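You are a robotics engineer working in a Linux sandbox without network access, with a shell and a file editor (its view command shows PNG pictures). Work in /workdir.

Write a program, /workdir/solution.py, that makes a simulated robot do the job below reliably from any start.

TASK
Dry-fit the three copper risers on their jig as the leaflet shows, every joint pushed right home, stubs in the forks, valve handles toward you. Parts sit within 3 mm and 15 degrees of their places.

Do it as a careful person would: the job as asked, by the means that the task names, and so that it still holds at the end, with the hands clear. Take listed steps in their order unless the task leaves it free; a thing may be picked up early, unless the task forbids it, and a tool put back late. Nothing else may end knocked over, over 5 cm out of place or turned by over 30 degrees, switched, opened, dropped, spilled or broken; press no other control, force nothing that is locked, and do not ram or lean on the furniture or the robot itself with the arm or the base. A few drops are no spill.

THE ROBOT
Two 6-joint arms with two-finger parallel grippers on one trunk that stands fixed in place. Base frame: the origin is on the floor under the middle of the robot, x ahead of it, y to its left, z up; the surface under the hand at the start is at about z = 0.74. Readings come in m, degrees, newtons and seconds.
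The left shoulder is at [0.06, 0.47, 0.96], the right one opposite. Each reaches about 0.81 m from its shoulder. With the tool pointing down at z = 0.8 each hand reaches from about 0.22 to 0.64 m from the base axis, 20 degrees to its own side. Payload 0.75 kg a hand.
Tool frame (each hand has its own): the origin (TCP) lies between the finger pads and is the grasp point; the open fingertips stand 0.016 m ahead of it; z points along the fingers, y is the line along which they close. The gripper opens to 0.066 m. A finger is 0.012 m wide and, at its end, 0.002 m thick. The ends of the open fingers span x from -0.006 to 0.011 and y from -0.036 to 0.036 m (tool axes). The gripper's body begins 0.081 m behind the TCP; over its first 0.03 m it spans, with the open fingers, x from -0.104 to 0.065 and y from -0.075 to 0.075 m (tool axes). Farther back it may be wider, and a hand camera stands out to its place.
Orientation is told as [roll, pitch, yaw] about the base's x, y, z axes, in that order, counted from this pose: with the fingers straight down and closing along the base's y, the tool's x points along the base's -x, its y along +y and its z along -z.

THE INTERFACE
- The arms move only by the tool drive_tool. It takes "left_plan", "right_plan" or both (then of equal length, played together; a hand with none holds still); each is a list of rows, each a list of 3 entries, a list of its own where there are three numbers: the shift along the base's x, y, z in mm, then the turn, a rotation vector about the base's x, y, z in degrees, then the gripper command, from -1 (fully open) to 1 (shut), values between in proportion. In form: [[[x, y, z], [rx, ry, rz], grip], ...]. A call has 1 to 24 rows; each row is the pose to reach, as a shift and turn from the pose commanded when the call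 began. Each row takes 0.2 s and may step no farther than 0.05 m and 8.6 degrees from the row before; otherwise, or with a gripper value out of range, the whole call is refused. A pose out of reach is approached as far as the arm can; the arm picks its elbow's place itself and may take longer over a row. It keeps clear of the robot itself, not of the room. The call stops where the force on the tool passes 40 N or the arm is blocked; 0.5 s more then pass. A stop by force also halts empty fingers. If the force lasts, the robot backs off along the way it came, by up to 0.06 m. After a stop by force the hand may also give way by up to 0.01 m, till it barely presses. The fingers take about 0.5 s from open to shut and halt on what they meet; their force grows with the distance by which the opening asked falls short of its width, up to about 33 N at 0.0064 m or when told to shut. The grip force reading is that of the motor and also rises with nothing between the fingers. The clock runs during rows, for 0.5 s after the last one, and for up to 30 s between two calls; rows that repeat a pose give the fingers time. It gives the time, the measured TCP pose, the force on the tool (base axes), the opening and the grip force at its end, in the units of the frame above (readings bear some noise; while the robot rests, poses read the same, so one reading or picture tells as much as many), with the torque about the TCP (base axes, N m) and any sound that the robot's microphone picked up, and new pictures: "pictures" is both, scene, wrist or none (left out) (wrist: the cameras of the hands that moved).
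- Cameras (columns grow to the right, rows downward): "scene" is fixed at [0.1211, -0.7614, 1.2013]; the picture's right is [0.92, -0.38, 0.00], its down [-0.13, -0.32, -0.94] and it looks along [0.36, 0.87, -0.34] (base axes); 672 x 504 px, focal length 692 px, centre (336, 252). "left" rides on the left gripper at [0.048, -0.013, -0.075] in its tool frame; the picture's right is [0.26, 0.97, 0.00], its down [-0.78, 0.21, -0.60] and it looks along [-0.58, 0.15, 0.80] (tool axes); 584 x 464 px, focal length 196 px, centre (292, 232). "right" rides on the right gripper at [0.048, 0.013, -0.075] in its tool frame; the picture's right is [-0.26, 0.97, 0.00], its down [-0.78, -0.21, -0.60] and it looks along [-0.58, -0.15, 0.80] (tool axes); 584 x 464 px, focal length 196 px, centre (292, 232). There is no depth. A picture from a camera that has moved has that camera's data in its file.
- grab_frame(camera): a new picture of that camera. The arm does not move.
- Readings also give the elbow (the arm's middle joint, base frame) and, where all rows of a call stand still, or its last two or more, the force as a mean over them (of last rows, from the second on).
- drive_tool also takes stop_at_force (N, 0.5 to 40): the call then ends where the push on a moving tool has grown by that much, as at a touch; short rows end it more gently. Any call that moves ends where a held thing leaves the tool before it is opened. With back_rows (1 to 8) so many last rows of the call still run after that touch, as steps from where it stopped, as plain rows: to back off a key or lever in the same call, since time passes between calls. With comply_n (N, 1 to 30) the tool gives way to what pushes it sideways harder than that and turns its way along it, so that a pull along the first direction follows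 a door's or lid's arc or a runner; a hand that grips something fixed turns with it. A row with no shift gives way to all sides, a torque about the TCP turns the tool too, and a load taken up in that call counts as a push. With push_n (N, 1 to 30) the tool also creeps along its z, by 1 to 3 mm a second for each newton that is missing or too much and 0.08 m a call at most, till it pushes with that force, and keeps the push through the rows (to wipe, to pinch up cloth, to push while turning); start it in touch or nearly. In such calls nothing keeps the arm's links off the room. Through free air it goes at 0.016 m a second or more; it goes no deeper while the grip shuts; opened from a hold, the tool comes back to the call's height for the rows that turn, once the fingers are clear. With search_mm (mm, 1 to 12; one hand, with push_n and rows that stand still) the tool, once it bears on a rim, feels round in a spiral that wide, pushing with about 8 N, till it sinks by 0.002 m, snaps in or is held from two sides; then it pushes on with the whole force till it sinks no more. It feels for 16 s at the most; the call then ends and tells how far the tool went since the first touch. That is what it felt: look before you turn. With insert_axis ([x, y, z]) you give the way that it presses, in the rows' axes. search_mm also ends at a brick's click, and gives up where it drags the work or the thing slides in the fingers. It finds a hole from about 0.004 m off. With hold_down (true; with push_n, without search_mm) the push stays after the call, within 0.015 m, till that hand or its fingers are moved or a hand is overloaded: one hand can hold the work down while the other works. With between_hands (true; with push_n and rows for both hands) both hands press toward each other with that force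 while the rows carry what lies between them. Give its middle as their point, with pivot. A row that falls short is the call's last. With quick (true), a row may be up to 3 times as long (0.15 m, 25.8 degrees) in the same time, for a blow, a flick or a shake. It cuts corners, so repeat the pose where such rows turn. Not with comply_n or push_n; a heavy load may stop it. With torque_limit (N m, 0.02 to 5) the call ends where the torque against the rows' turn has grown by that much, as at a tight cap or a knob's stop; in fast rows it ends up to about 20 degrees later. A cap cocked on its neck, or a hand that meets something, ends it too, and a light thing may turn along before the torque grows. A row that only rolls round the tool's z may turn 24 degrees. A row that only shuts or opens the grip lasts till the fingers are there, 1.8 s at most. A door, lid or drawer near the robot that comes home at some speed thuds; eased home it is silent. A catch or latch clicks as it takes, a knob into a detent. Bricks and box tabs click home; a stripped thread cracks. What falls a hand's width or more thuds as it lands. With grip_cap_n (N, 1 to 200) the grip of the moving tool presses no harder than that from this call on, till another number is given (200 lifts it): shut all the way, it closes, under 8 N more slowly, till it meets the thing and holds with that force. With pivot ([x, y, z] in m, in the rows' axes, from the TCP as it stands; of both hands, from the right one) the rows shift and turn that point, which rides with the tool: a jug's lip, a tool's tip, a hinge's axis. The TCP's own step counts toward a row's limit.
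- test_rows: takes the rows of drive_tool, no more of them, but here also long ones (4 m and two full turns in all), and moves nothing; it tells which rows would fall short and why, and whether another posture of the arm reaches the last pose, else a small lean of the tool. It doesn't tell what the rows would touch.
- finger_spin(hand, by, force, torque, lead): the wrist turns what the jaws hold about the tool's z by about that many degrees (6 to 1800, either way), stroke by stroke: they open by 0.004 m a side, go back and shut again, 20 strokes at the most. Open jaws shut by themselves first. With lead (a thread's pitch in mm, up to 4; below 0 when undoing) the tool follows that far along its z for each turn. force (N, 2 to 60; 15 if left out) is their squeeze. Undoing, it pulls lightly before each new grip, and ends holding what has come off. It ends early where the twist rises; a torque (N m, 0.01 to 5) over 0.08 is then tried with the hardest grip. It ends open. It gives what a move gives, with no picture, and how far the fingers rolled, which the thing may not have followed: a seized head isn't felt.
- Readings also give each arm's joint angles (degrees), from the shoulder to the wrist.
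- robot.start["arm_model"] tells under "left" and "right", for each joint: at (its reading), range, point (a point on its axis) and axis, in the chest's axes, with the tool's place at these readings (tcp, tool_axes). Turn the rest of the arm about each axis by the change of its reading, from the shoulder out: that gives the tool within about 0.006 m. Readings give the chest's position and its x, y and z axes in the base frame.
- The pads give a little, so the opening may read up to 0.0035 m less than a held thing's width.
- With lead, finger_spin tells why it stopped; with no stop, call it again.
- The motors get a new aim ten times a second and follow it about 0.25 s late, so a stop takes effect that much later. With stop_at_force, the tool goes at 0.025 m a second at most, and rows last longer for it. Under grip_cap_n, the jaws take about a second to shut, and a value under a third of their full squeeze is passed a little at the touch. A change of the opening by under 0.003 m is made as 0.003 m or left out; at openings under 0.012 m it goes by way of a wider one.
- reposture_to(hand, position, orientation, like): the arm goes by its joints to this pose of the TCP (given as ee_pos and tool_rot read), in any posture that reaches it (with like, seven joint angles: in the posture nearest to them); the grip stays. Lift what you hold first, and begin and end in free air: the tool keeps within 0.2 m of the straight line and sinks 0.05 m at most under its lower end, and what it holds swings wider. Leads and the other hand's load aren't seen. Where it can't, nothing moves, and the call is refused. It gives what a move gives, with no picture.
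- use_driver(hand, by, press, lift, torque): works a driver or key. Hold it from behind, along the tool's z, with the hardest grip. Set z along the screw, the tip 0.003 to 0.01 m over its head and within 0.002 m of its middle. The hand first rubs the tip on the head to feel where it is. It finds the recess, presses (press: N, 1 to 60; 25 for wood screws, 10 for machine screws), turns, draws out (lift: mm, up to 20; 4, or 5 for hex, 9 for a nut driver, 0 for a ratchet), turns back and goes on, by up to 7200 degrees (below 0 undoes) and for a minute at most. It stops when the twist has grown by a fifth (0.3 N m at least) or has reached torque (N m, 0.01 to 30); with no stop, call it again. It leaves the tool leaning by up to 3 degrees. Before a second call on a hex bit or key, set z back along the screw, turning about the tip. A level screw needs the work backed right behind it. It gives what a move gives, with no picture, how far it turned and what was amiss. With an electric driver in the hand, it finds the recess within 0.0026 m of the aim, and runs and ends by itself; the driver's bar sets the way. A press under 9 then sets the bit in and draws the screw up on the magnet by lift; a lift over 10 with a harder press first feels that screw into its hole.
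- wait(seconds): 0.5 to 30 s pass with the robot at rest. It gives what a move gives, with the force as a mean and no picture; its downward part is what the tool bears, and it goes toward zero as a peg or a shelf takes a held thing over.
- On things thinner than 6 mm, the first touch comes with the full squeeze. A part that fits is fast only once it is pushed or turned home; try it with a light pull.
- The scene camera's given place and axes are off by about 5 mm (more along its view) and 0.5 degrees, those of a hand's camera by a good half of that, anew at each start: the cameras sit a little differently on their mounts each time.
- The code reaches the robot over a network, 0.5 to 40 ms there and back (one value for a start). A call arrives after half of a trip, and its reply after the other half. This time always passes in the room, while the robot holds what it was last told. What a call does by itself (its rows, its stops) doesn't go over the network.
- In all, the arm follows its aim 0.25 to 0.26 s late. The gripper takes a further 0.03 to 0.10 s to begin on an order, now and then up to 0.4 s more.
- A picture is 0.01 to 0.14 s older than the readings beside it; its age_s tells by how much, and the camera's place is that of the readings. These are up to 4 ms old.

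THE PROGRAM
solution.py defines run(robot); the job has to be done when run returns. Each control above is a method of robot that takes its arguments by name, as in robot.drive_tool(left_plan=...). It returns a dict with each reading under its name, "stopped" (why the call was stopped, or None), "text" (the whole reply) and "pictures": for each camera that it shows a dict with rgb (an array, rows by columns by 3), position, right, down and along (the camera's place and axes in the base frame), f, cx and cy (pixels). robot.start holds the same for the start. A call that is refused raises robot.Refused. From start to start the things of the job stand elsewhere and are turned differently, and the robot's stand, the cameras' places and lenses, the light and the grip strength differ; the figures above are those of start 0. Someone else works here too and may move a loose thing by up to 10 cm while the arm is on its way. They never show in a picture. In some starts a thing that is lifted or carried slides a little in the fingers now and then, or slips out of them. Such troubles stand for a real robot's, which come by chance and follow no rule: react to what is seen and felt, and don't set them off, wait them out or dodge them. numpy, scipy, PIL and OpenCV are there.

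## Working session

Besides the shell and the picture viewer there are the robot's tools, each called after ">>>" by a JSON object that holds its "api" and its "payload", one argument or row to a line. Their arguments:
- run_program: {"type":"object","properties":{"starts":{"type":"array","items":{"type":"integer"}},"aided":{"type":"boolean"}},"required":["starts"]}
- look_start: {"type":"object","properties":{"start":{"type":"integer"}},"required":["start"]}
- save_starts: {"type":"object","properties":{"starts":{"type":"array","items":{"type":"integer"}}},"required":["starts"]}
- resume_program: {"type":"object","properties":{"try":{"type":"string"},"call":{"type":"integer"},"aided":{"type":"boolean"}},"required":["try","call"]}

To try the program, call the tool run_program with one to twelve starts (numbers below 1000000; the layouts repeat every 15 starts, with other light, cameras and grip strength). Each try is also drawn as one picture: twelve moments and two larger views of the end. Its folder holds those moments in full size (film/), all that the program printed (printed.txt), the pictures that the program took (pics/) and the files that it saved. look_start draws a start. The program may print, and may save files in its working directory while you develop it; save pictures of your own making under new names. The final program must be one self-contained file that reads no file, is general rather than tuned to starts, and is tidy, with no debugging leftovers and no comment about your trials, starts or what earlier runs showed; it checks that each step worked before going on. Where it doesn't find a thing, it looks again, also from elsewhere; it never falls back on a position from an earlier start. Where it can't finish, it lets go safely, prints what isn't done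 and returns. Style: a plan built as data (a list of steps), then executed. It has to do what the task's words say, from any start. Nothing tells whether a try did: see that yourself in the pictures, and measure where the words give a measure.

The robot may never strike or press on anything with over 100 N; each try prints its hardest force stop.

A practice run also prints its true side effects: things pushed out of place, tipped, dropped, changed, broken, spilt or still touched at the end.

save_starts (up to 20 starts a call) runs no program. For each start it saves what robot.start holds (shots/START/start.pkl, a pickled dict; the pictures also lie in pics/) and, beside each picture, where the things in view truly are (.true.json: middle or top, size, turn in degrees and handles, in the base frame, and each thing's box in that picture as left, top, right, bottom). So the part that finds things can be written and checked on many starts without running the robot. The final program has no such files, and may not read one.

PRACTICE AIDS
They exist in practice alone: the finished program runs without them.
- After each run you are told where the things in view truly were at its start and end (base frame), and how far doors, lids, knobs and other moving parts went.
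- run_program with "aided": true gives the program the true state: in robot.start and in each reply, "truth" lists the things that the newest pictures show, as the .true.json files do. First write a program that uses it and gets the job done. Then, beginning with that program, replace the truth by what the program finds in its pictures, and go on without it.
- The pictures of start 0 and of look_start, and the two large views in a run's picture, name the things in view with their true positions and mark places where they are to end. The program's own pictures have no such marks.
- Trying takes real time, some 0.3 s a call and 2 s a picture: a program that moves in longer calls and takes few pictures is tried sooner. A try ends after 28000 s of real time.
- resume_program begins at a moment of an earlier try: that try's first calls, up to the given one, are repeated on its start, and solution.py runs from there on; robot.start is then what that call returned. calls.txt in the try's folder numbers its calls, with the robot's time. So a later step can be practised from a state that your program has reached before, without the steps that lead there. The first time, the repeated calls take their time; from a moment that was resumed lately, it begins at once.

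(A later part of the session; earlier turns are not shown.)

```bash
cd /workdir && cat src/h_work.py
```

```text
# ---------------------------------------------------------------- handling parts

class Handler(Planner):
    """Takes loose parts and sets them down."""

    def sights(self, arm, part):
        """Correct a resting part's place by a look from close by. Tells whether it is there."""
        view = self.look(arm)
        share = fit([view], opaque(self.things()), {part: on_bench(part, 3)}, shaky=(0.01, 0.01))[part]
        _, redness, warmth = view.tones[view.covered([part]) * view.unscreened > 0].T
        return share > 0.35 and np.mean((redness < -0.15) & (warmth > -0.25)) < 0.25

    def approach(self, arm, visit):
        self.park(self.other(arm))
        self.set_jaws(arm, visit.opening)
        self.go(arm, arm.solve(visit.tool @ shift(-BACK_OFF * Z)))

    def grip(self, arm, part, grasp, tool):
        """Shut the jaws on a part and check its width."""
        self.slide(arm, tool)
        self.settle(arm, tool, np.zeros(3), tool[:3, 2], 1.2 * MM, 1.5 * MM)
        self.set_jaws(arm, 0)
        if not -4.5 * MM < arm.width - part.shape.grasps.width[grasp] < 2.5 * MM:
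            self.let_go(arm, part.shape.grasps.width[grasp])
            raise Lost(part)
        arm.held, arm.grasp, arm.grip, arm.bias = part, grasp, inv(part.shape.grasps.tool[grasp]), np.eye(4)

    def let_go(self, arm, width=0):
        self.ease(arm)
        arm.held = None
        self.set_jaws(arm, min(max(arm.width + 2 * MM, width) + GAPE, OPEN))
        self.slide(arm, arm.pose() @ shift(-BACK_OFF * Z))

    def take(self, part, move):
        arm, visit = move.arm, move.visits[0]
        part.T = visit.pose
        self.approach(arm, visit)
        if not self.sights(arm, part):
            if part not in self.confirmed:
                raise Lost(part)
            part.T = visit.pose
        self.grip(arm, part, move.grasp, part.T @ inv(visit.pose) @ visit.tool)
        self.slide(arm, shift(visit.way[-1]) @ arm.pose())

    def in_grip(self, arm, doubt):
        """The spread of a held part."""
        tool = arm.pose()
        return spread(tool[:3, :3], np.multiply((2, 1, 2), doubt), np.multiply((2, 3, 2), doubt), tool[:3, 3] - arm.held.T[:3, 3])

    def set_down(self, arm, visit):
        """Lower the held part till it bears lightly on the bench, and leave it there."""
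        part, tool = arm.held, visit.pose @ inv(arm.grip)
        self.go(arm, arm.solve(shift(visit.way[-1]) @ tool))
        self.slide(arm, shift(5 * MM * Z) @ tool)
        self.push(arm, shift(-min(lowest((inv(self.bench) @ tool)[None], 0)[0], 2.5 * MM) * Z) @ tool, Z, 1.5)
        rest = shift((part.middle - apply(visit.pose, part.shape.middle)) * (1, 1, 0)) @ visit.pose
        self.let_go(arm)
        part.T = rest

    def stow(self, arm):
        """Set the held part down anywhere, as it is held."""
        merit = np.where(np.arange(len(arm.held.shape.grasps)) == arm.grasp, 0, np.inf)
        moves = [move for stage in self.stages(arm.held) if (move := choose_grasp([arm], [stage], merit))]
        if not moves:
            raise Trouble(f"there is no place to set the {arm.held.name} down")
        self.set_down(arm, min(moves, key=lambda move: move.cost).visits[0])

    def unblocked(self, part, move):
        """The part and its move, or those of a part that has to be moved out of the way first."""
        chosen, visits = [part], list(move.visits)
        while blockers := [thing for visit in move.visits for thing in visit.blockers if thing not in chosen]:
            clearing = self.staging(blockers[0], self.last_use(blockers[0]), shunned=visits)
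            if not clearing:
                break
            part, move = blockers[0], clearing
            chosen, visits = chosen + [part], visits + move.visits
        return part, move

    def carry(self, part, move):
        self.take(part, move)
        self.set_down(move.arm, move.visits[1])

    def fetch(self, step):
        """Get a part for a step into a hand, held as the joint needs it. Gives the hand's move."""
        for _ in range(8):
            wanted, move, direct = self.next_move(step)
            part, move = self.unblocked(wanted, move)
            if direct and part is wanted:
                self.take(part, move)
                return move
            self.carry(part, move)
        raise Trouble(f"the {step.part} does not come to hand")

    def make_room(self):
        """Move the parts that the risers would shut in to where they stay in reach."""
        for wanted in [part for part in self.loose if self.crowds_jig(part)]:
            while self.crowds_jig(wanted) and self.shut_in(wanted) and (move := self.staging(wanted, self.last_use(wanted))):
                self.carry(*self.unblocked(wanted, move))


# ---------------------------------------------------------------- making joints

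GAP, FORK, ROUNDS = 4 * MM, 48 * MM, 30
STIR = (0.5, 0.7, 0.7, 0.7, 0.5)
SPIRAL = (*np.linspace(0.5, 2.2, 13), 1.6, 0.8)


def apart(T, seat):
    """How far a part's end is out from its seat, and how far aside."""
    x, y, z = (inv(seat) @ T)[:3, 3]
    return z, np.hypot(x, y)


def shows_bore(view, T):
    """Whether a picture shows a stub's dark bore where a cap at T has its face."""
    face, side = (view.pixels(apply(T, ring(radius * MM, z * MM))) for radius, z in ((2, 14), (6, 4)))
    return (unit(view.eye - T[:3, 3]) @ T[:3, 2] > 0.25 and sample(view.unscreened, face).all()
            and sample(view.rgb, face).mean() < 0.22 * sample(view.rgb, side).mean())


class Fitter(Handler):
    """Joins a held part to its riser under the other hand's camera."""

    def side_view(self, arm, place, eyes, things, screens, nearest, slant=0.15):
        """Bring a camera to where it sees a joint from the side, across the lines of sight from other eyes."""
        probes = apply(place, np.vstack([ring(9 * MM, z * MM) for z in (6, 24)]))
        sights = unit(np.reshape(eyes, (-1, 3)) - probes.mean(0))
        self.go(arm, *viewpoints(arm, probes, things, screens, lambda way: 4 * (way @ place[:3, 2] - slant) ** 2
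                                 + 4 * ((way @ sights.T) ** 2).sum(1), (nearest, 0.3)))

    def watch(self, arm, step, visit, spent=()):
        """Post the other hand's camera at a joint, clear of all that the holding hand is to do there."""
        part, seat = arm.held, visit.pose
        tool = seat @ inv(arm.grip)
        stops = [arm.things(arm.solve(T)) for T in (shift(visit.way[1]) @ tool, tool, tool @ shift(-BACK_OFF * Z))]
        self.side_view(self.other(arm), seat, [apply(tool, EYE), *spent],
                       self.things() + sum(stops, arm.things()) + [Thing(part.name, part.shape, seat)],
                       opaque(self.things(part, self.mounted[step.below])) + stops[0], 0.09)

    def on_riser(self, key, doubt):
        """Put a mounted part at its place, to be fitted from there. Gives its spread, with `doubt` along x, y and z."""
        part = self.mounted[key]
        part.T = self.places[key]
        if part.name == "flange":
            return spread(np.eye(3), 0.3, 0.2)
        spin = 0.1 if part.shape.spins_freely(part.T) else 4
        return spread(np.eye(3), doubt, (2, 3, spin), part.middle - part.T[:3, 3])

    def measure(self, arm, step, pose, doubt):
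        """Fit the held part and the one that takes it in both cameras. Gives the seat, as the holding arm counts it."""
        part, base = arm.held, self.mounted[step.below]
        views = [self.look(arm), self.look(self.other(arm))]
        loose = {base: self.on_riser(step.below, (3.5 if is_level(pose) else 1.5, 1.5, 1)), part: self.in_grip(arm, doubt)}
        believed = views[0].T
        views[0].T = twisted(believed, 0.6 * twist_between(believed, inv(arm.bias) @ believed))
        part.T = views[0].T @ inv(believed) @ part.T
        shares = fit(views, opaque(self.things()), loose, [thing for thing in self.landmarks if thing is not base])
        arm.bias = believed @ inv(views[0].T)
        part.T = arm.bias @ part.T
        arm.grip = inv(arm.pose()) @ part.T
        if min(shares.values()) < 0.3:
            return None
        mouth, axis = apply(base.T @ outlet(step.base, step.part), depth(step.part) * Z), pose[:3, 2]
        if step.part == "long tube":
            fork = apply(self.places[step.riser, "flange"], -FORK * X)
            axis = unit(unit((fork - mouth) * (1, 1, 0)) + 2 * DEG * Z)
        elif step.part == "cap":
            axis = base.T[:3, 2]
        return arm.bias @ frame(swing(pose[:3, 2], axis) @ pose[:3, :3], mouth - depth(step.part) * axis)

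    def hover(self, arm, seat, out, lift=0):
        """Hold the part so far out from its seat."""
        T = shift(lift * Z) @ seat @ shift(out * Z) @ inv(arm.grip)
        if norm(twist_between(arm.pose(), T) / np.repeat((10 * MM, 4 * DEG), 3)) > 1:
            self.slide(arm, T, 6 * MM)
        self.settle(arm, T, arm.grip[:3, 3], seat[:3, 2], 1.2 * MM, 2 * MM)

    def advance(self, arm, seat, out, force, radii=()):
        """Push the held part on till it is so far out from its seat. Tells how far out it is."""
        self.push(arm, seat @ shift(out * Z) @ inv(arm.grip), seat[:3, 2], force, radii)
        return apart(arm.held.T, seat)[0]

    def peck(self, arm, seat, firm):
        """Try the part in the mouth; on a firm mouth, feel round for it. Tells whether it seems to have gone in."""
        mouth = depth(arm.held.name)
        self.hover(arm, seat, mouth + GAP)
        out = self.advance(arm, seat, mouth - (2 if firm else 6 if is_level(seat) else 4.5) * MM, 0.5)
        if firm and out > mouth - 2.5 * MM:
            out = self.advance(arm, seat, mouth - 2 * MM, 2.5, SPIRAL)
        return out < mouth - 2.5 * MM

    def press_home(self, arm, seat, place):
        """Push an entered part, and all before it, to the bottom of their sockets; then hold it at ease where it belongs."""
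        seat = seat @ shift(min(apart(place, seat)[0] + MM, 0) * Z)
        if is_level(seat):
            self.advance(arm, seat, -2 * MM, 2)
            self.advance(arm, seat, -4 * MM, 4, STIR)
            out = -MM
        else:
            if self.advance(arm, seat, MM, 2, STIR) < 6 * MM:
                self.advance(arm, seat, -0.5 * MM, 5, STIR)
            out = apart(arm.held.T, seat)[0]
        self.slide(arm, seat @ shift(out * Z) @ inv(arm.grip), 4 * MM, free=False)

    def join(self, arm, step, visit, doubt):
        """Measure and act by turns till the held part is pressed home. When that drags on, watch from elsewhere."""
        mouth, rest, spent, stale, pressed = depth(step.part), None, [], 0, False
        self.watch(arm, step, visit)
        for _ in range(ROUNDS):
            seat = self.measure(arm, step, visit.pose, doubt)
            if seat is None:
                doubt, stale = 3, stale + 4
            else:
                (out, aside), doubt, stale = apart(arm.held.T, seat), 1, stale + 1
                if out < mouth - 2.5 * MM and aside < 3.5 * MM:
                    if pressed and out < 1.5 * MM:
                        return
                    self.press_home(arm, seat if rest is None else rest, visit.pose)
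                    pressed, stale = True, stale - (not pressed)
                elif out < mouth + MM:
                    self.hover(arm, seat if rest is None else rest, mouth + GAP)
                elif aside > 2.5 * MM or out > mouth + 2.5 * GAP:
                    if step.part == "long tube" and aside > 10 * MM:
                        self.hover(arm, seat, mouth + GAP, 17 * MM)
                    self.hover(arm, seat, mouth + GAP)
                else:
                    rest, pressed = seat, False
                    any(self.peck(arm, seat, step.base == "flange") for _ in range(1 if is_level(seat) else 3))
            if stale > 6:
                spent, doubt, stale = spent + [self.other(arm).camera()[:3, 3]], 1.5, 0
                self.watch(arm, step, visit, spent)
        raise Trouble(f"the {step} does not go home")

    def withdraw(self, arm, visit):
        """Draw the held part out of its joint, and out of the fork."""
        if apart(arm.held.T, visit.pose)[1] < 15 * MM:
            for offset in visit.way[1:]:
                self.slide(arm, shift(offset) @ visit.pose @ inv(arm.grip), 6 * MM, free=False)

    def fault(self, step, views):
        """Fit a mounted part and the one that takes it. Tells whether it is gone, or amiss, or else None."""
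        part, base, place = self.mounted[step.key], self.mounted[step.below], self.places[step.key]
        loose = {base: self.on_riser(step.below, (1.5, 1.5, 1)), part: self.on_riser(step.key, 1.5 + np.abs(place[:3, 2]))}
        share = fit(views, opaque(self.things()), loose, [thing for thing in self.landmarks if thing is not base])[part]
        if step.part == "cap" and any(shows_bore(view, part.T) for view in views):
            return "gone"
        if share < (0.3 if step.part == "cap" else 0.45):
            part.T = place
            return "amiss"
        turned = 0 if part.shape.round else abs(twist_between(place, part.T)[5])
        if (apart(part.T, base.T @ outlet(step.base, step.part))[0] > 2 * MM or apart(part.T, place)[0] > 2.2 * MM
                or turned > (8 if "valve" in part.name else 4) * DEG):
            return "amiss"
        return None

    def look_over(self, step):
        """New pictures of a mounted part's joint, one from each hand."""
        views = []
        for arm in self.arms:
            self.park(self.other(arm))
            self.side_view(arm, self.places[step.key], [view.eye for view in views], self.things(),
                           opaque(self.things(self.mounted[step.key], self.mounted[step.below])), 0.12,
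                           0.6 if step.part == "cap" and not views else 0.15)
            views.append(self.look(arm))
        return views

    def fasten(self, arm, step, visit, doubt=1.5):
        """Join the held part and let go of it. Tells whether it is seen to sit right.

        When joining fails, a part that may be in its joint is left there. Another is drawn back.
        """
        part, joined = arm.held, True
        try:
            self.join(arm, step, visit, doubt)
        except Trouble as trouble:
            (out, aside), joined = apart(part.T, visit.pose), False
            if arm.holds() and (out > depth(step.part) - 4 * MM or aside > 5 * MM):
                self.withdraw(arm, visit)
                raise Unjoined(trouble) from None
        self.loose.remove(part)
        self.mounted[step.key] = part
        self.let_go(arm)
        return joined and not self.fault(step, [self.look(arm), self.look(self.other(arm))])


# ---------------------------------------------------------------- the whole job

TRIES = {"survey": 3, "make_room": 4, "mount": 8, "review": 8, "refit": 2}


class Job(Fitter):
    """Works through the agenda. A task may give further tasks, which are done before the rest."""

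    def mount(self, step):
        if step.key in self.mounted:
            return [("review", step)]
        move = self.fetch(step)
        arm, visit = move.arm, move.visits[1]
        self.go(arm, arm.solve(shift(visit.way[-1]) @ visit.pose @ inv(arm.grip)))
        return [] if self.fasten(arm, step, visit) else [("review", step)]

    def remount(self, step):
        self.mounted.pop(step.key, None)
        return review_below(step) + [("mount", step), ("review", step)]

    def review(self, step):
        """Look at a mounted part anew. A fault counts when two pairs of pictures show it."""
        faults = []
        while step.key in self.mounted and len(set(faults)) == len(faults):
            faults.append(self.fault(step, self.look_over(step)))
            if not faults[-1]:
                return []
        return [("refit", step)] if faults[-1:] == ["amiss"] else self.remount(step)

    def refit(self, step):
        """Take hold of a mounted part again and seat it."""
        if step.key not in self.mounted:
            return self.remount(step)
        part = self.mounted[step.key]
        move = choose_grasp(self.arms, [self.target(part, step)], part.shape.joining)
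        if not move:
            raise Trouble(f"no hand can get at the {step}")
        arm, visit = move.arm, move.visits[0]
        self.approach(arm, visit)
        try:
            self.grip(arm, part, move.grasp, part.T @ inv(self.places[step.key]) @ visit.tool)
        except Lost:
            return self.remount(step)
        self.loose.append(self.mounted.pop(step.key))
        self.fasten(arm, step, visit, 3)
        return [("review", step)]

    def recover(self, trouble):
        """Empty the hands, and look for the parts whose places are no longer known."""
        lost = [trouble.part] if isinstance(trouble, Lost) and trouble.part in self.loose else []
        for arm in self.arms:
            if arm.held and not arm.holds():
                lost.append(arm.held)
                arm.held = None
        self.loose = [part for part in self.loose if part not in lost]
        for arm in self.arms:
            if arm.held:
                self.stow(arm)
        if lost or isinstance(trouble, Missing):
            self.search(near=lost[0].middle if lost else None)
            self.confirmed = [part for part in self.loose for old in lost if norm(part.middle - old.middle) < 8 * MM]

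    def work(self, agenda):
        """Do the tasks in turn, recovering and trying again when one goes wrong. Gives those that are not done."""
        agenda, tried, skipped, trouble = list(agenda), Counter(), [], None
        while agenda:
            task = action, *steps = agenda[0]
            tried[task] += 1
            if tried[task] > TRIES[action]:
                if action in ("survey", "mount"):
                    break
                del agenda[0]
                skipped += [task] if steps else []
                continue
            try:
                if trouble:
                    self.recover(trouble)
                agenda[:1], trouble = getattr(self, action)(*steps) or [], None
            except Trouble as new:
                print(f"Trouble: {new}.")
                agenda[:0], trouble = review_below(*steps) if isinstance(new, Unjoined) else [], new
        return skipped + agenda

    def leave(self):
        """Set down what is held, and bring both hands clear of the work."""
        for _ in range(4):
            try:
                self.recover(None)
                return self.park(*self.arms)
            except Trouble as trouble:
                print(f"Trouble: {trouble}.")


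def run(robot):
    job = Job(robot)
    undone = job.work(AGENDA)
    job.leave()
    for task in undone:
        print("Not done:", *task)
    if not undone:
        print("All three risers are fitted and checked.")
```

```bash
cd /workdir && cat dev/trial.py && cat build.py && cat tmp/lt.py tmp/el.py && ls runs | tail -12 && cat dev/ed.py
```

```text
from rig import *
import glob,copy,resource
TN={'medium cut':'medium tube','long cut':'long tube','short cut':'short tube','tee':'tee','elbow':'elbow','end cap':'cap','red-':'red valve','blue-':'blue valve','arrester':'arrester'}
def kind_of(t): return next((v for k,v in TN.items() if k in t['name']),t['name'])
def fact(t): c=np.array(t['centre'])*1e3; return f"{kind_of(t)[:4]}({c[0]:.0f},{c[1]:.0f},{c[2]:.0f} t{t['tilt']} y{t['yaw']:.0f})"
def facts(j,riser):
    p=j.places[riser,'flange'][:3,3]
    return ' '.join(fact(t) for t in sorted(j.robot.seen,key=lambda t:t['centre'][2]) if abs(t['centre'][1]-p[1])<.025 and abs(t['centre'][0]-p[0]+.05)<.09 and t['centre'][2]>.785)
def near(j,p):
    T=[t for t in j.robot.seen if kind_of(t)==p.name]
    return fact(min(T,key=lambda t:norm(np.array(t['centre'])-p.middle))) if T else ''
def off(j,key):
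    p=j.mounted[key]; P=j.places[key]; d=(p.middle-apply(P,p.shape.middle))/MM; w=twist_between(P,p.T)[3:]/DEG
    return f"{key[1][:4]}[{d[0]:.1f} {d[1]:.1f} {d[2]:.1f}|{w[0]:.0f} {w[1]:.0f} {w[2]:.0f}]"
def wrap(name,before=None,after=None):
    f=getattr(Job,name)
    def g(j,*a,**k):
        if before: before(j,*a,**k)
        r=f(j,*a,**k)
        if after: after(j,r,*a,**k)
        return r
    setattr(Job,name,g)
LAST={}
_fit=sol.fit
def fit(views,things,loose,*a,**k):
    who=sys._getframe(1).f_code.co_name
    if who in('measure','sights','fault'):
        s=LAST['spy']; V=[copy.copy(v) for v in views]
        for v in V: v.rgb=cv2.imencode('.png',v.rgb,[cv2.IMWRITE_PNG_COMPRESSION,1])[1]; v.arm=None
        os.makedirs('fits',exist_ok=True); dump((V,things,loose,a,k,s.seen),f'fits/{s.n:04d}_{who}.pkl')
    r=_fit(views,things,loose,*a,**k); LAST.update(views=views,things=list(things)+[t for t in loose if t not in things],shares=r); return r
sol.fit=fit
def snap(j,tag,P,size=150):
    V=LAST['views']; sheet([crop(v,LAST['things'],P,size,3) for v in V[:4]],min(len(V),4),f'{j.robot.n:04d}_{tag}.jpg')
def sh(): return ' '.join(f'{x:.2f}' for x in LAST['shares'].values())
def m_after(j,seat,arm,step,pose,doubt):
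    part=arm.held; b=(apply(arm.bias,part.T[:3,3])-part.T[:3,3])/MM
    x=None if seat is None else (inv(frame(swing(Z,seat[:3,2]),seat[:3,3]))@part.T)
    G=part.shape.grasps.tool[arm.grasp]; s=twist_between(inv(G),arm.grip)
    j.robot.say('  meas',None if x is None else f'{(x[:3,3]/MM).round(1)} tilt {angle_between(x[:3,2],Z)/DEG:.0f}',sh(),'bias',b.round(1),'slip',(s[:3]/MM).round(1),(s[3:]/DEG).round(),off(j,(step.riser,step.base)),facts(j,step.riser))
    T=part.T; part.T=inv(arm.bias)@T; snap(j,'m',pose[:3,3]); part.T=T
wrap('measure',after=m_after)
wrap('advance',after=lambda j,r,arm,seat,out,force,radii=():j.robot.say(f'     push to {out/MM:.1f} {force}N -> {r/MM:.1f} aside {apart(arm.held.T,seat)[1]/MM:.1f}',j.robot.last[arm.name+'_wrist_force']))
wrap('hover',after=lambda j,r,arm,seat,out,lift=0:j.robot.say('     hover',(np.array(apart(arm.held.T,shift(lift*Z)@seat))/MM).round(1)))
wrap('take',before=lambda j,part,m:j.robot.say('take',told(j,part,m)),after=lambda j,r,part,m:j.robot.say('  width',m.arm.width))
def s_before(j,arm,part): LAST['was']=part.T
def s_after(j,r,arm,part):
    d=twist_between(LAST['was'],part.T); j.robot.say('  sight',r,sh(),(d[:3]/MM).round(1),(d[3:]/DEG).round(),(part.middle/MM).round(1),near(j,part)); snap(j,'s',part.middle,200)
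wrap('sights',s_before,s_after)
wrap('set_down',after=lambda j,r,arm,v:j.robot.say('  set down'))
wrap('recover',before=lambda j,t:j.robot.say('RECOVER',t,t and [f.name for f in traceback.extract_tb(t.__traceback__) if f.name!='g']),after=lambda j,r,t:checkpoint(j,f'recovered, missing {j.missing()}'))
def w_after(j,r,arm,step,visit,spent=()):
    w=j.other(arm).camera()[:3,3]-visit.pose[:3,3]; w0=apply(visit.tool,EYE)-visit.pose[:3,3]
    j.robot.say(f'  watch d{norm(w)/MM:.0f} axis{angle_between(w,visit.pose[:3,2])/DEG:.0f} own{angle_between(w,w0)/DEG:.0f}')
wrap('watch',after=w_after)
def g_after(j,r,step,views):
    p,b=j.mounted[step.key],j.mounted[step.below]
    j.robot.say('  fault',r,sh(),off(j,step.below),off(j,step.key),f'rel {apart(p.T,b.T@outlet(step.base,step.part))[0]/MM:.1f}',facts(j,step.riser)); snap(j,'g',p.middle,220)
wrap('fault',after=g_after)
def checkpoint(j,tag): dump(j,f'cp{j.robot.n:04d}.pkl'); j.robot.say('==',tag,f'clock {j.robot.last["clock"]:.0f} cpu {time.process_time():.0f} mem {resource.getrusage(0).ru_maxrss//1000}')
for a in ('mount','refit','review'): wrap(a,after=lambda j,r,step,a=a:checkpoint(j,f'{a} {step.riser} {step.part} -> {[t[0] for t in r]}'))
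wrap('survey',after=lambda j,r:checkpoint(j,f'survey jig {j.jig.T[:3,3]/MM} missing {j.missing()}'))
wrap('search',after=lambda j,r,*a,**k:j.robot.say('search done, missing',j.missing(),[f'{p.name[:4]}{(p.middle/MM).round().astype(int).tolist()}' for p in j.loose]))
def finish(j,agenda):
    undone=j.work(agenda); j.leave(); undone=[' '.join(map(str,t)) for t in undone]; j.robot.say('UNDONE',undone); print('undone',len(undone),undone[:3])
def rest_of(j): return [t for t in AGENDA[2:] if t[0]!='mount' or t[1].key not in j.mounted]
def trial(robot,body,cp=None):
    s=LAST['spy']=Spy(robot)
    if cp: j=load(cp,s); s.n=int(cp[-8:-4]); j.__dict__.setdefault('confirmed',[])
    else: j=Job(s)
    try: body(j)
    except Exception: s.say(traceback.format_exc()); checkpoint(j,'crash')
    finally: s.close()
import glob,sys
s=''.join(open(f).read() for f in sorted(glob.glob('/workdir/src/[a-z]_*.py')))
open('/workdir/dev/sol.py','w').write(s)
if 'final' in sys.argv: open('/workdir/solution.py','w').write(s)
"truth during the level joins: lt.py run riser part"
import sys,pickle,re,numpy as np
def show(run,riser,part,brief=False):
    log=pickle.load(open(f'/workdir/runs/{run}/log.pkl','rb')); L=open(f'/workdir/runs/{run}/exp.txt').read().split('\n')
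    jig=[float(x) for x in re.search(r'jig \[ *([-\d.]+) +([-\d.]+)',[l for l in L if 'survey jig' in l][0]).groups()]
    x0=round((jig[0]-545)/50)*50+545; y0=round(jig[1]/50)*50+{'hot':80,'cold':0,'return':-80}[riser]
    ends=[i for i,l in enumerate(L) if re.search(f'== (mount|refit) {riser} {part}',l)]
    for e in ends:
        s=max(i for i in range(e) if '  watch' in L[i] and ('width' in L[i-1] or '==' in L[i-1])); print(run,riser,part,[l for l in L[:s] if '] take' in l][-1].split('] ',1)[1])
        for l in L[s:e]:
            n=int(l[1:l.index(' ')]); txt=l.split('] ',1)[1].strip()
            if 'hover' in txt and brief: continue
            r=next(x[2] for x in log[n-1::-1] if x[2].get('truth')); out=''
            for t in sorted(r['truth'],key=lambda t:-t['centre'][0]):
                c=np.array(t['centre'])*1e3-(x0,y0,845)
                if abs(c[1])<30 and c[2]>-55 and c[2]<30 and c[0]>-140:
                    nm=[k for k in('medi','tee','elbow','long','cap') if k in t['name']]
                    if nm: out+=f" {nm[0][0]}({c[0]:.0f},{c[1]:.0f},{c[2]:.0f} t{t['tilt']} y{t['yaw']:.0f})"
            print('  ',n,re.sub(r' +',' ',txt.split(' bias')[0].split(' medi(')[0])[:58].ljust(58),out)
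if __name__=='__main__':
    for run in sys.argv[3:]:
        for riser in sys.argv[1].split(','): show(run,riser,sys.argv[2],True)
"trace the return riser's truth"
import sys,pickle,re,numpy as np
for run in sys.argv[1:]:
    log=pickle.load(open(f'/workdir/runs/{run}/log.pkl','rb')); L=open(f'/workdir/runs/{run}/exp.txt').read().split('\n')
    jig=[float(x) for x in re.search(r'jig \[ *([-\d.]+) +([-\d.]+)',[l for l in L if 'survey jig' in l][0]).groups()]
    x0=round((jig[0]-545)/50)*50+545; y0=round(jig[1]/50)*50-80
    says={}
    for l in L:
        if l[:1]=='[' and 'hover' not in l: says[int(l[1:l.index(' ')])]=re.sub(' +',' ',l.split('] ',1)[1].split(' bias')[0].split(' medi(')[0].split(' clock')[0])[:70]
    lo=[int(l[1:l.index(' ')])-8 for l in L if 'return long tube ->' in l]; last=None; print(run); on=False
    for n,(name,k,r) in enumerate(log,1):
        if n<min(lo) or not r.get('truth'): continue
        out=''; 
        for t in sorted(r['truth'],key=lambda t:-t['centre'][0]):
            c=np.array(t['centre'])*1e3-(x0,y0,845)
            if abs(c[1])<30 and -55<c[2]<30 and c[0]>-125:
                nm=[k for k in('medi','elbow','long','cap') if k in t['name']]
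                if nm: out+=f" {nm[0][0]}({c[0]:.0f},{c[1]:.0f},{c[2]:.0f} t{t['tilt']})"
        if out.count('(')>=2 and 'e(' in out and out!=last: print(' ',n,f"{r.get('clock',0):.0f}",list(k)[0][:1],out.ljust(80),says.get(n,'')); last=out
034_start0
035_start0
036_start0
037_start0
038_start0
039_start0
040_start10
040_start13
040_start2
040_start3
040_start5
040_start8
def sub(p,*pairs):
    p='/workdir/'+p; s=open(p).read()
    for a,b in zip(pairs[::2],pairs[1::2]):
        assert a in s,(p,a); s=s.replace(a,b)
    open(p,'w').write(s)
def between(p,a,b,new):
    p='/workdir/'+p; s=open(p).read(); i=s.index(a); k=s.index(b,i) if b else len(s)
    open(p,'w').write(s[:i]+new+s[k:])
```

```bash
cd /workdir && export OMP_NUM_THREADS=1 && python3 tmp/lt.py cold,hot,return 'long tube' 040_start5 040_start10 | cut -c1-170
```

```text
040_start5 cold long tube take long tube@[-160, 19] L c8.4 hold[0, 0, 61] d12 az-119/t20/r-180 > az-39/t27/r137
   402 watch d143 axis69 own76                                     m(0,0,-45 t0 y-18) t(-8,0,0 t0 y-89) l(-76,0,24 t91 y-87)
   404 meas [24. 0.2 17.8] tilt 3 0.58 0.75                        m(0,0,-45 t0 y-18) t(-8,0,0 t0 y-89) l(-76,0,24 t91 y-87)
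   411 meas [-0.7 0. 16.8] tilt 0 0.68 0.75                        m(0,0,-45 t0 y-18) t(-8,0,0 t0 y-89) l(-76,0,2 t88 y-100)
   412 push to 6.7 0.5N -> 5.9 aside 1.3 [1.0, -1.2, 2.0]          m(0,0,-44 t1 y-18) t(-7,0,1 t2 y-90) l(-65,1,2 t88 y-96)
   414 meas [ 0.8 -0.2 6.6] tilt 2 0.61 0.76                       m(0,0,-44 t1 y-18) t(-7,0,1 t2 y-90) l(-65,1,2 t88 y-96)
   415 push to -2.0 2N -> -2.1 aside 1.5 [-10.6, 6.8, 1.3]         m(1,0,-44 t2 y-18) t(-5,0,0 t2 y-90) l(-57,1,2 t88 y-96)
   416 push to -4.0 4N -> -5.0 aside 3.2 [-15.0, 8.4, 0.8]         m(2,0,-44 t4 y-18) t(-3,-1,1 t4 y-90) l(-54,-1,3 t87 y-99)
   419 meas [ 0.8 0.4 -0.7] tilt 2 0.58 0.75                       m(0,0,-44 t1 y-18) t(-6,-1,0 t2 y-90) l(-58,-1,3 t87 y-101)
   424 fault None 0.55 0.72 tee[0.3 -0.3 -0.3|-0 0 0] long[0.4 -0  m(0,0,-44 t0 y-18) t(-7,0,0 t1 y-90) l(-59,-1,0 t91 y-88)
040_start5 hot long tube take long tube@[-159, 21] L c6.3 hold[0, 0, 54] d12 az41/t20/r-180 > az-15/t21/r163
   451 watch d177 axis66 own77                                     m(0,0,-45 t0 y-11) t(-8,0,0 t0 y-91) l(-78,0,24 t90 y-89)
   453 meas [24.1 0.2 19.4] tilt 3 0.70 0.73                       m(0,0,-45 t0 y-11) t(-8,0,0 t0 y-91) l(-78,0,24 t90 y-89)
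   458 meas [-0.3 -0.3 16.7] tilt 2 0.66 0.72                      m(0,0,-45 t0 y-11) t(-8,0,0 t0 y-91) l(-76,1,2 t92 y-126)
   459 push to 6.7 0.5N -> 8.2 aside 1.3 [-7.9, 4.2, 3.5]          m(1,0,-44 t3 y-11) t(-5,0,1 t2 y-90) l(-67,-1,3 t92 y-105)
   461 meas [-0.1 -0.1 10.1] tilt 1 0.56 0.75                      m(1,0,-44 t3 y-11) t(-5,0,1 t2 y-90) l(-67,-1,3 t92 y-105)
   462 push to -2.0 2N -> -2.7 aside 1.4 [-11.2, 5.0, 1.8]         m(1,1,-44 t3 y-11) t(-4,2,1 t3 y-89) l(-56,0,3 t92 y-110)
   463 push to -4.0 4N -> -5.2 aside 2.5 [-4.3, -1.7, 5.6]         m(2,0,-44 t5 y-11) t(-2,0,1 t4 y-89) l(-54,-1,3 t92 y-112)
   466 meas [ 0.1 0.1 -0.7] tilt 1 0.51 0.76                       m(1,0,-44 t2 y-11) t(-6,1,0 t2 y-89) l(-57,-1,3 t93 y-131)
   471 fault None 0.56 0.75 tee[0.8 -0.2 -0.1|-0 1 1] long[0.9 -0  m(0,0,-44 t1 y-11) t(-7,0,0 t1 y-89) l(-59,-1,0 t89 y-77)
040_start5 return long tube take long tube@[32, -217] R c24.9 hold[0, 0, 47] d12 az34/t30/r0 > az28/t35/r33
   486 watch d147 axis65 own67                                     m(0,0,-48 t0 y-13) e(-10,0,-10 t90 y90) l(-81,1,24 t90 y91)
   488 meas [23.7 1.5 20.1] tilt 4 0.69 0.63                       m(0,0,-48 t0 y-13) e(-10,0,-10 t90 y90) l(-81,1,24 t90 y91)
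   493 meas [-0.6 -1.5 16.2] tilt 1 0.67 0.70                      m(0,0,-48 t0 y-13) e(-10,0,-10 t90 y90) l(-79,2,2 t92 y89)
   495 push to 6.7 0.5N -> 5.4 aside 2.5 [1.6, 1.4, 1.8]           m(1,0,-48 t1 y-13) e(-8,0,-9 t93 y91) l(-69,1,3 t92 y90)
   497 meas [ 0. -1.1 7.4] tilt 2 0.46 0.74                        m(1,0,-48 t1 y-13) e(-8,0,-9 t93 y91) l(-69,1,3 t92 y90)
   498 push to -2.0 2N -> -2.7 aside 1.4 [-7.6, -5.2, 1.2]         m(1,0,-48 t2 y-14) e(-8,-1,-9 t92 y89) l(-60,0,2 t92 y90)
   499 push to -4.0 4N -> -5.4 aside 1.9 [-5.9, 1.2, 4.3]          m(2,0,-47 t4 y-14) e(-5,-1,-9 t93 y88) l(-58,1,2 t91 y89)
   502 meas [0.7 0.5 0.7] tilt 1 0.59 0.69                         m(0,0,-48 t1 y-14) e(-9,0,-9 t92 y89) l(-62,1,3 t92 y91)
   507 fault None 0.61 0.59 elbo[0.8 -0.2 0.7|-0 0 2] long[0.5 0.  m(0,0,-48 t1 y-14) e(-9,0,-8 t89 y89) l(-63,1,-1 t88 y87)
040_start10 cold long tube take long tube@[73, -162] R c8.1 hold[0, 0, 61] d12 az86/t30/r-180 > az11/t30/r-168
   299 watch d116 axis87 own70                                     m(0,0,-45 t0 y2) t(-8,0,0 t180 y89) l(-78,0,23 t90 y89)
   301 meas [22.6 -0.3 19.5] tilt 2 0.63 0.75                      m(0,0,-45 t0 y2) t(-8,0,0 t180 y89) l(-78,0,23 t90 y89)
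   305 meas [ 0.6 0.6 15.8] tilt 1 0.66 0.78                       m(0,0,-45 t0 y2) t(-8,0,0 t180 y89) l(-75,0,2 t92 y107)
   306 push to 6.7 0.5N -> 9.9 aside 1.1 [-6.6, -7.3, 1.9]         m(1,0,-44 t2 y2) t(-6,0,0 t179 y90) l(-69,1,0 t90 y91)
   308 meas [-0.6 -0.2 10.6] tilt 2 0.49 0.77                      m(1,0,-44 t2 y2) t(-6,0,0 t179 y90) l(-69,1,0 t90 y91)
   312 meas [ 0.6 1.8 17. ] tilt 4 0.63 0.71                       m(0,0,-45 t0 y2) t(-8,0,0 t180 y92) l(-76,1,2 t91 y99)
   314 push to 6.7 0.5N -> 7.2 aside 1.0 [-4.5, -5.1, -0.9]        m(1,0,-44 t2 y2) t(-5,-1,1 t177 y94) l(-66,2,3 t92 y100)
   316 meas [ 1.2 -0.8 9.8] tilt 3 0.46 0.70                       m(1,0,-44 t2 y2) t(-5,-1,1 t177 y93) l(-66,2,3 t92 y100)
   317 push to -2.0 2N -> 5.3 aside 2.1 [-5.8, -1.3, 1.5]          m(2,0,-44 t4 y2) t(-3,-2,1 t176 y91) l(-64,2,2 t90 y84)
   318 push to -4.0 4N -> 3.4 aside 2.7 [-6.5, 0.6, 2.1]           m(2,-1,-44 t5 y2) t(-1,-2,1 t174 y89) l(-62,2,2 t89 y80)
   321 meas [ 1. -0.3 7.2] tilt 3 0.34 0.68                        m(2,-1,-44 t4 y3) t(-3,-2,2 t174 y90) l(-63,2,3 t90 y86)
   322 push to -2.0 2N -> 4.2 aside 1.6 [-6.4, -2.2, 1.0]          m(2,0,-44 t4 y4) t(-2,-2,1 t174 y90) l(-63,2,2 t88 y77)
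   323 push to -4.0 4N -> 3.2 aside 2.0 [-12.2, -9.9, -0.4]        m(2,0,-44 t5 y4) t(-1,-2,1 t173 y89) l(-62,2,2 t88 y77)
   326 meas [ 3.7 -0.9 5.1] tilt 5 0.37 0.64                       m(2,-1,-44 t4 y5) t(-2,-2,1 t174 y89) l(-63,2,2 t88 y75)
   330 meas [-0.5 -0.1 17. ] tilt 2 0.69 0.76                      m(0,0,-45 t0 y6) t(-8,0,0 t180 y91) l(-76,2,2 t92 y97)
   331 push to 6.7 0.5N -> 7.8 aside 2.7 [-3.9, -2.6, -0.5]        m(1,0,-44 t2 y6) t(-4,0,1 t175 y92) l(-67,1,5 t92 y98)
   332 watch d131 axis84 own85                                     m(1,0,-44 t2 y6) t(-4,0,1 t175 y91) l(-67,1,5 t92 y98)
   334 meas [ 2.8 -1.2 7.4] tilt 2 0.44 0.67                       m(1,0,-44 t2 y6) t(-4,0,1 t175 y91) l(-67,1,5 t92 y98)
   335 push to -2.0 2N -> 4.5 aside 3.1 [-8.5, -5.7, 3.1]          m(1,0,-44 t3 y7) t(-4,0,1 t178 y91) l(-64,1,0 t89 y83)
   336 push to -4.0 4N -> 3.2 aside 4.2 [-4.0, 5.2, 8.4]           m(2,0,-44 t4 y7) t(-3,0,1 t179 y91) l(-63,1,-1 t88 y78)
   339 meas [-0.7 0.8 7.8] tilt 2 0.54 0.59                        m(1,0,-44 t3 y7) t(-4,0,1 t178 y91) l(-64,1,1 t89 y82)
   340 push to -2.0 2N -> 3.0 aside 2.5 [-4.3, -1.6, -1.9]         m(2,0,-44 t4 y7) t(-3,0,2 t175 y91) l(-62,2,4 t92 y96)
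   341 push to -4.0 4N -> 2.6 aside 4.8 [-11.6, -7.9, 2.8]         m(2,0,-44 t5 y7) t(-3,-1,1 t178 y91) l(-62,1,0 t88 y80)
   344 meas [0.1 1.8 7.7] tilt 2 0.46 0.54                         m(1,0,-44 t3 y7) t(-4,0,1 t177 y91) l(-64,1,1 t89 y84)
   345 push to -2.0 2N -> 3.0 aside 1.0 [5.3, 10.5, -0.4]          m(2,0,-44 t4 y7) t(-3,0,1 t176 y91) l(-62,1,3 t91 y91)
   346 push to -4.0 4N -> 1.5 aside 2.4 [-6.6, -2.9, -1.2]         m(2,0,-44 t5 y7) t(-1,0,1 t174 y91) l(-61,1,5 t93 y100)
   349 meas [-1.6 -0.5 -0.3] tilt 2 0.52 0.61                      m(1,0,-44 t1 y7) t(-7,0,0 t179 y89) l(-58,1,0 t90 y86)
   354 fault None 0.64 0.71 tee[1.2 -1.0 -0.4|1 -0 0] long[0.9 0.  m(0,0,-44 t1 y7) t(-7,-1,0 t179 y89) l(-59,0,0 t89 y85)
040_start10 hot long tube take long tube@[-159, 31] L c5.3 hold[0, 0, 54] d12 az20/t20/r-180 > az0/t20/r-180
   380 watch d138 axis96 own69                                     m(0,0,-45 t0 y-15) t(-8,0,0 t0 y-90) l(-77,1,24 t90 y90)
   382 meas [24.5 0.5 18.2] tilt 3 0.69 0.70                       m(0,0,-45 t0 y-15) t(-8,0,0 t0 y-90) l(-77,1,24 t90 y90)
   389 meas [-0.1 -0.6 16.3] tilt 0 0.70 0.75                      m(0,0,-45 t0 y-15) t(-8,0,0 t0 y-90) l(-76,-1,2 t92 y99)
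   390 push to 6.7 0.5N -> 9.0 aside 0.9 [-3.3, 0.9, 0.3]          m(1,0,-44 t2 y-15) t(-5,0,0 t2 y-90) l(-69,-1,2 t92 y99)
   392 meas [ 0.1 0. 10.7] tilt 1 0.60 0.74                        m(1,0,-44 t2 y-15) t(-5,0,0 t2 y-90) l(-69,-1,2 t92 y99)
   395 meas [-0.2 0. 16.3] tilt 1 0.70 0.75                        m(0,0,-45 t0 y-16) t(-8,0,0 t0 y-92) l(-76,-1,2 t92 y100)
   396 push to 6.7 0.5N -> 9.0 aside 0.8 [-2.2, 0.0, 1.5]          m(1,0,-44 t2 y-15) t(-6,0,0 t1 y-91) l(-68,-1,2 t92 y102)
   398 meas [ 0.1 -0.2 10.2] tilt 1 0.65 0.74                      m(1,0,-44 t2 y-15) t(-6,0,0 t1 y-91) l(-68,-1,2 t92 y102)
   399 push to -2.0 2N -> 2.6 aside 1.3 [-8.9, 4.8, 4.5]           m(1,0,-44 t3 y-15) t(-4,0,1 t2 y-90) l(-62,-1,1 t90 y89)
   400 push to -4.0 4N -> 1.4 aside 2.5 [-9.7, 3.0, 5.9]           m(2,0,-44 t4 y-15) t(-3,0,1 t2 y-90) l(-61,-1,0 t89 y85)
   403 meas [ 0.2 -0.6 5.2] tilt 2 0.58 0.59                       m(1,0,-44 t2 y-15) t(-5,0,1 t2 y-90) l(-63,-1,0 t89 y87)
   404 push to -2.0 2N -> 0.8 aside 1.6 [-1.7, -2.3, -1.0]         m(2,0,-44 t4 y-15) t(-3,1,1 t4 y-89) l(-61,-1,2 t91 y99)
   405 push to -4.0 4N -> -0.9 aside 1.2 [-10.4, 5.5, 4.3]         m(2,0,-44 t4 y-14) t(-3,1,1 t4 y-89) l(-59,-1,2 t91 y98)
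   408 meas [ 0.8 -1.4 3.1] tilt 3 0.50 0.62                       m(1,1,-44 t2 y-15) t(-6,2,1 t2 y-89) l(-62,-1,2 t91 y97)
   409 push to -2.0 2N -> -2.9 aside 1.5 [-2.4, 0.3, -0.3]         m(1,0,-44 t2 y-14) t(-5,1,1 t3 y-88) l(-57,-1,2 t92 y102)
   410 push to -4.0 4N -> -4.8 aside 1.9 [-3.6, -1.3, 2.8]         m(2,0,-44 t4 y-14) t(-3,1,1 t3 y-88) l(-55,-1,3 t92 y103)
   413 meas [ 1.1 -0.9 0.5] tilt 2 0.67 0.71                       m(0,1,-44 t2 y-14) t(-7,2,0 t2 y-88) l(-59,-1,2 t92 y103)
   418 fault None 0.61 0.70 tee[0.5 0.1 -0.5|-1 0 -1] long[0.3 -0  m(0,0,-44 t1 y-14) t(-7,1,0 t1 y-89) l(-59,-1,0 t89 y89)
040_start10 return long tube take long tube@[-146, -52] R c4.9 hold[0, 0, 54] d12 az-18/t20/r180 > az0/t20/r-180
   500 watch d131 axis103 own72                                    m(0,0,-48 t0 y161) e(-10,0,-10 t90 y90) l(-81,1,24 t90 y89)
   502 meas [22.9 0.4 18.5] tilt 2 0.59 0.71                       m(0,0,-48 t0 y161) e(-10,0,-10 t90 y90) l(-81,1,24 t90 y89)
   507 meas [ 0.9 0.3 17. ] tilt 2 0.59 0.72                       m(0,0,-48 t0 y161) e(-10,0,-10 t90 y90) l(-80,0,3 t88 y87)
   508 push to 6.7 0.5N -> 6.4 aside 0.9 [-0.2, 0.8, -1.5]         m(0,0,-48 t0 y161) e(-9,-1,-9 t91 y91) l(-69,0,2 t87 y83)
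   510 meas [-0.1 -0.4 6.9] tilt 1 0.57 0.75                       m(0,0,-48 t0 y161) e(-9,-1,-9 t91 y91) l(-69,0,2 t87 y83)
   511 push to -2.0 2N -> -3.1 aside 1.2 [-7.5, -6.5, 0.0]         m(1,0,-48 t2 y161) e(-7,-1,-9 t93 y89) l(-60,0,2 t88 y84)
   512 push to -4.0 4N -> -5.6 aside 2.4 [-11.5, -6.3, 0.5]        m(2,0,-47 t4 y161) e(-5,0,-9 t94 y89) l(-58,1,4 t87 y82)
   515 meas [ 1.1 0.6 -0.7] tilt 1 0.49 0.73                       m(1,0,-48 t1 y161) e(-8,0,-9 t92 y89) l(-61,1,3 t87 y83)
   520 fault None 0.63 0.75 elbo[-0.2 0.2 -0.0|-0 1 -1] long[-0.6  m(0,0,-48 t0 y161) e(-10,0,-9 t90 y89) l(-64,1,0 t91 y91)
```

```bash
cd /workdir && export OMP_NUM_THREADS=1 && python3 tmp/lt.py return 'long tube' 040_start3 040_start8 | cut -c1-170 | head -150
```

```text
040_start3 return long tube take long tube@[69, -220] R c5.7 hold[0, 0, 54] d12 az77/t0/r-180 > az160/t0/r-20
   348 watch d165 axis50 own78                                     m(0,0,-48 t0 y106) e(-10,0,-10 t90 y91) l(-79,-1,27 t90 y80)
   350 meas [27.3 -1.8 17.2] tilt 4 0.70 0.80                      m(0,0,-48 t0 y106) e(-10,0,-10 t90 y91) l(-79,-1,27 t90 y80)
   356 meas [ 0.2 -0.3 16.9] tilt 0 0.72 0.77                      m(0,0,-48 t0 y106) e(-10,0,-10 t90 y91) l(-80,2,2 t92 y143)
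   357 push to 6.7 0.5N -> 8.4 aside 0.2 [-5.1, -2.8, 2.4]         m(1,0,-48 t2 y106) e(-7,0,-9 t91 y91) l(-71,2,1 t91 y101)
   359 meas [ 0.1 -0.1 10.7] tilt 1 0.43 0.72                      m(1,0,-48 t2 y106) e(-7,0,-9 t91 y91) l(-71,2,1 t91 y101)
   362 meas [ 0.2 0.7 15.3] tilt 2 0.70 0.76                       m(0,0,-48 t0 y106) e(-10,0,-10 t90 y93) l(-78,2,1 t91 y118)
   363 push to 6.7 0.5N -> 9.3 aside 0.7 [-6.5, -3.5, 3.3]         m(1,0,-48 t2 y106) e(-7,0,-9 t90 y91) l(-72,3,2 t92 y106)
   365 meas [-0.8 -0.6 11.2] tilt 2 0.45 0.65                      m(1,0,-48 t2 y106) e(-7,0,-9 t90 y91) l(-72,3,2 t92 y106)
   368 meas [ 0.3 0.2 16.1] tilt 0 0.73 0.78                       m(0,0,-48 t0 y106) e(-10,0,-10 t90 y92) l(-79,3,2 t92 y138)
   369 push to 6.7 0.5N -> 9.5 aside 0.8 [-6.5, -3.2, 2.2]         m(1,0,-47 t2 y106) e(-7,0,-9 t91 y91) l(-72,3,1 t92 y109)
   371 meas [-1. -0.7 11.2] tilt 2 0.46 0.66                       m(1,0,-47 t2 y106) e(-7,0,-9 t91 y91) l(-72,3,1 t92 y108)
   373 watch d203 axis18 own68                                     m(0,0,-48 t0 y106) e(-10,0,-10 t90 y94) l(-80,2,3 t92 y129)
   375 meas [ 0.8 -0.8 17. ] tilt 0 0.66 0.67                      m(0,0,-48 t0 y106) e(-10,0,-10 t90 y94) l(-80,2,3 t92 y129)
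   376 push to 6.7 0.5N -> 8.8 aside 0.7 [-0.6, -0.4, 3.6]         m(1,0,-47 t3 y105) e(-7,0,-9 t91 y92) l(-72,3,1 t91 y96)
   378 meas [-0.9 -0.7 11.2] tilt 3 0.56 0.67                      m(1,0,-47 t3 y105) e(-7,0,-9 t91 y92) l(-72,3,1 t91 y95)
   381 meas [ 1.2 -1. 17.4] tilt 1 0.75 0.70                       m(0,0,-48 t0 y105) e(-10,0,-10 t90 y92) l(-80,2,3 t91 y120)
   383 push to 6.7 0.5N -> 9.4 aside 0.5 [-6.8, -4.7, 0.5]         m(1,0,-48 t2 y105) e(-8,0,-9 t91 y92) l(-72,2,1 t91 y101)
   385 meas [-0.5 -0.7 11.2] tilt 2 0.61 0.63                      m(1,0,-48 t2 y105) e(-8,0,-9 t91 y92) l(-72,2,1 t91 y101)
   388 meas [ 0.6 0. 15.2] tilt 1 0.74 0.64                        m(0,0,-48 t0 y105) e(-10,0,-10 t90 y92) l(-78,2,2 t92 y130)
   389 push to 6.7 0.5N -> 9.9 aside 1.0 [-9.0, -5.8, 1.7]         m(1,0,-48 t2 y105) e(-8,0,-9 t90 y92) l(-73,2,1 t92 y108)
   391 meas [-1. -0.9 11.6] tilt 3 0.56 0.64                       m(1,0,-48 t2 y105) e(-8,0,-9 t90 y92) l(-73,2,1 t92 y108)
   394 meas [ 0.6 -1.5 17.5] tilt 3 0.74 0.66                      m(0,0,-48 t0 y105) e(-10,0,-10 t90 y92) l(-80,2,2 t92 y128)
   396 push to 6.7 0.5N -> 7.9 aside 0.6 [0.9, 2.1, 2.2]           m(1,0,-47 t3 y104) e(-7,1,-9 t92 y91) l(-71,1,1 t90 y92)
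040_start8 return long tube take long tube@[-27, -189] R c5.9 hold[0, 0, 54] d12 az85/t10/r-180 > az2/t10/r-178
   450 watch d170 axis93 own71                                     m(0,0,-48 t0 y109) e(-10,0,-10 t90 y91) l(-81,1,21 t90 y-71)
   452 meas [21.1 0.3 18.8] tilt 3 0.68 0.79                       m(0,0,-48 t0 y109) e(-10,0,-10 t90 y91) l(-81,1,21 t90 y-71)
   456 meas [ 0.6 0.7 15.2] tilt 1 0.72 0.78                       m(0,0,-48 t0 y109) e(-10,0,-10 t90 y91) l(-78,2,2 t91 y-134)
   457 push to 6.7 0.5N -> 9.3 aside 0.3 [1.8, 3.2, -0.6]          m(1,0,-48 t2 y108) e(-8,0,-9 t90 y91) l(-72,2,1 t92 y135)
   459 meas [-0.1 -0.1 10.3] tilt 1 0.49 0.80                      m(1,0,-48 t2 y108) e(-8,0,-9 t90 y91) l(-72,2,1 t92 y135)
   462 meas [ 1. -0.1 14.6] tilt 0 0.77 0.80                       m(0,0,-48 t0 y108) e(-10,0,-10 t90 y91) l(-78,2,2 t92 y-142)
   465 push to 6.7 0.5N -> 6.7 aside 0.4 [1.3, 3.4, 0.8]           m(1,0,-48 t2 y108) e(-8,0,-9 t91 y92) l(-70,2,2 t92 y147)
   467 meas [0.3 0.4 8. ] tilt 1 0.42 0.78                         m(1,0,-48 t2 y108) e(-8,0,-9 t91 y92) l(-70,2,2 t92 y147)
   468 push to -2.0 2N -> 3.0 aside 0.4 [-8.2, -4.4, 4.8]          m(2,0,-47 t3 y107) e(-6,-1,-9 t93 y91) l(-66,2,2 t90 y91)
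   469 push to -4.0 4N -> 1.3 aside 0.7 [-11.3, -2.5, 5.9]         m(2,0,-47 t5 y107) e(-4,-1,-9 t93 y90) l(-65,2,1 t89 y70)
   472 meas [-0.5 0.6 6.9] tilt 2 0.44 0.62                        m(2,0,-47 t4 y106) e(-6,0,-9 t93 y90) l(-66,2,1 t89 y57)
   473 push to -2.0 2N -> 2.7 aside 0.7 [-4.8, -2.0, -2.2]         m(2,0,-47 t4 y106) e(-5,-1,-9 t94 y90) l(-66,2,2 t90 y90)
   474 push to -4.0 4N -> 1.4 aside 0.6 [-10.3, -3.9, 5.1]         m(2,0,-47 t5 y105) e(-4,-1,-9 t94 y89) l(-65,2,2 t90 y85)
   477 meas [0.4 1.1 5.7] tilt 3 0.39 0.59                         m(2,0,-47 t3 y105) e(-6,-1,-9 t94 y90) l(-66,1,2 t90 y81)
   478 push to -2.0 2N -> 2.7 aside 0.5 [-12.0, -8.4, 1.2]         m(2,0,-47 t4 y105) e(-5,-1,-9 t94 y90) l(-65,2,2 t90 y88)
   479 push to -4.0 4N -> 1.1 aside 0.6 [-8.4, -2.7, 2.0]          m(2,0,-47 t5 y104) e(-4,-1,-8 t95 y89) l(-64,2,4 t91 y99)
   482 meas [0.7 1.2 7.2] tilt 1 0.44 0.61                         m(2,0,-47 t4 y104) e(-5,0,-8 t96 y90) l(-65,2,5 t92 y123)
   483 push to -2.0 2N -> 3.0 aside 1.1 [-6.1, -3.1, 6.4]          m(2,0,-47 t5 y103) e(-4,0,-8 t95 y90) l(-64,2,4 t91 y108)
   484 push to -4.0 4N -> 4.0 aside 4.2 [-16.8, -10.4, 5.1]        m(2,0,-47 t5 y103) e(-5,0,-9 t92 y90) l(-65,1,-1 t87 y55)
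```

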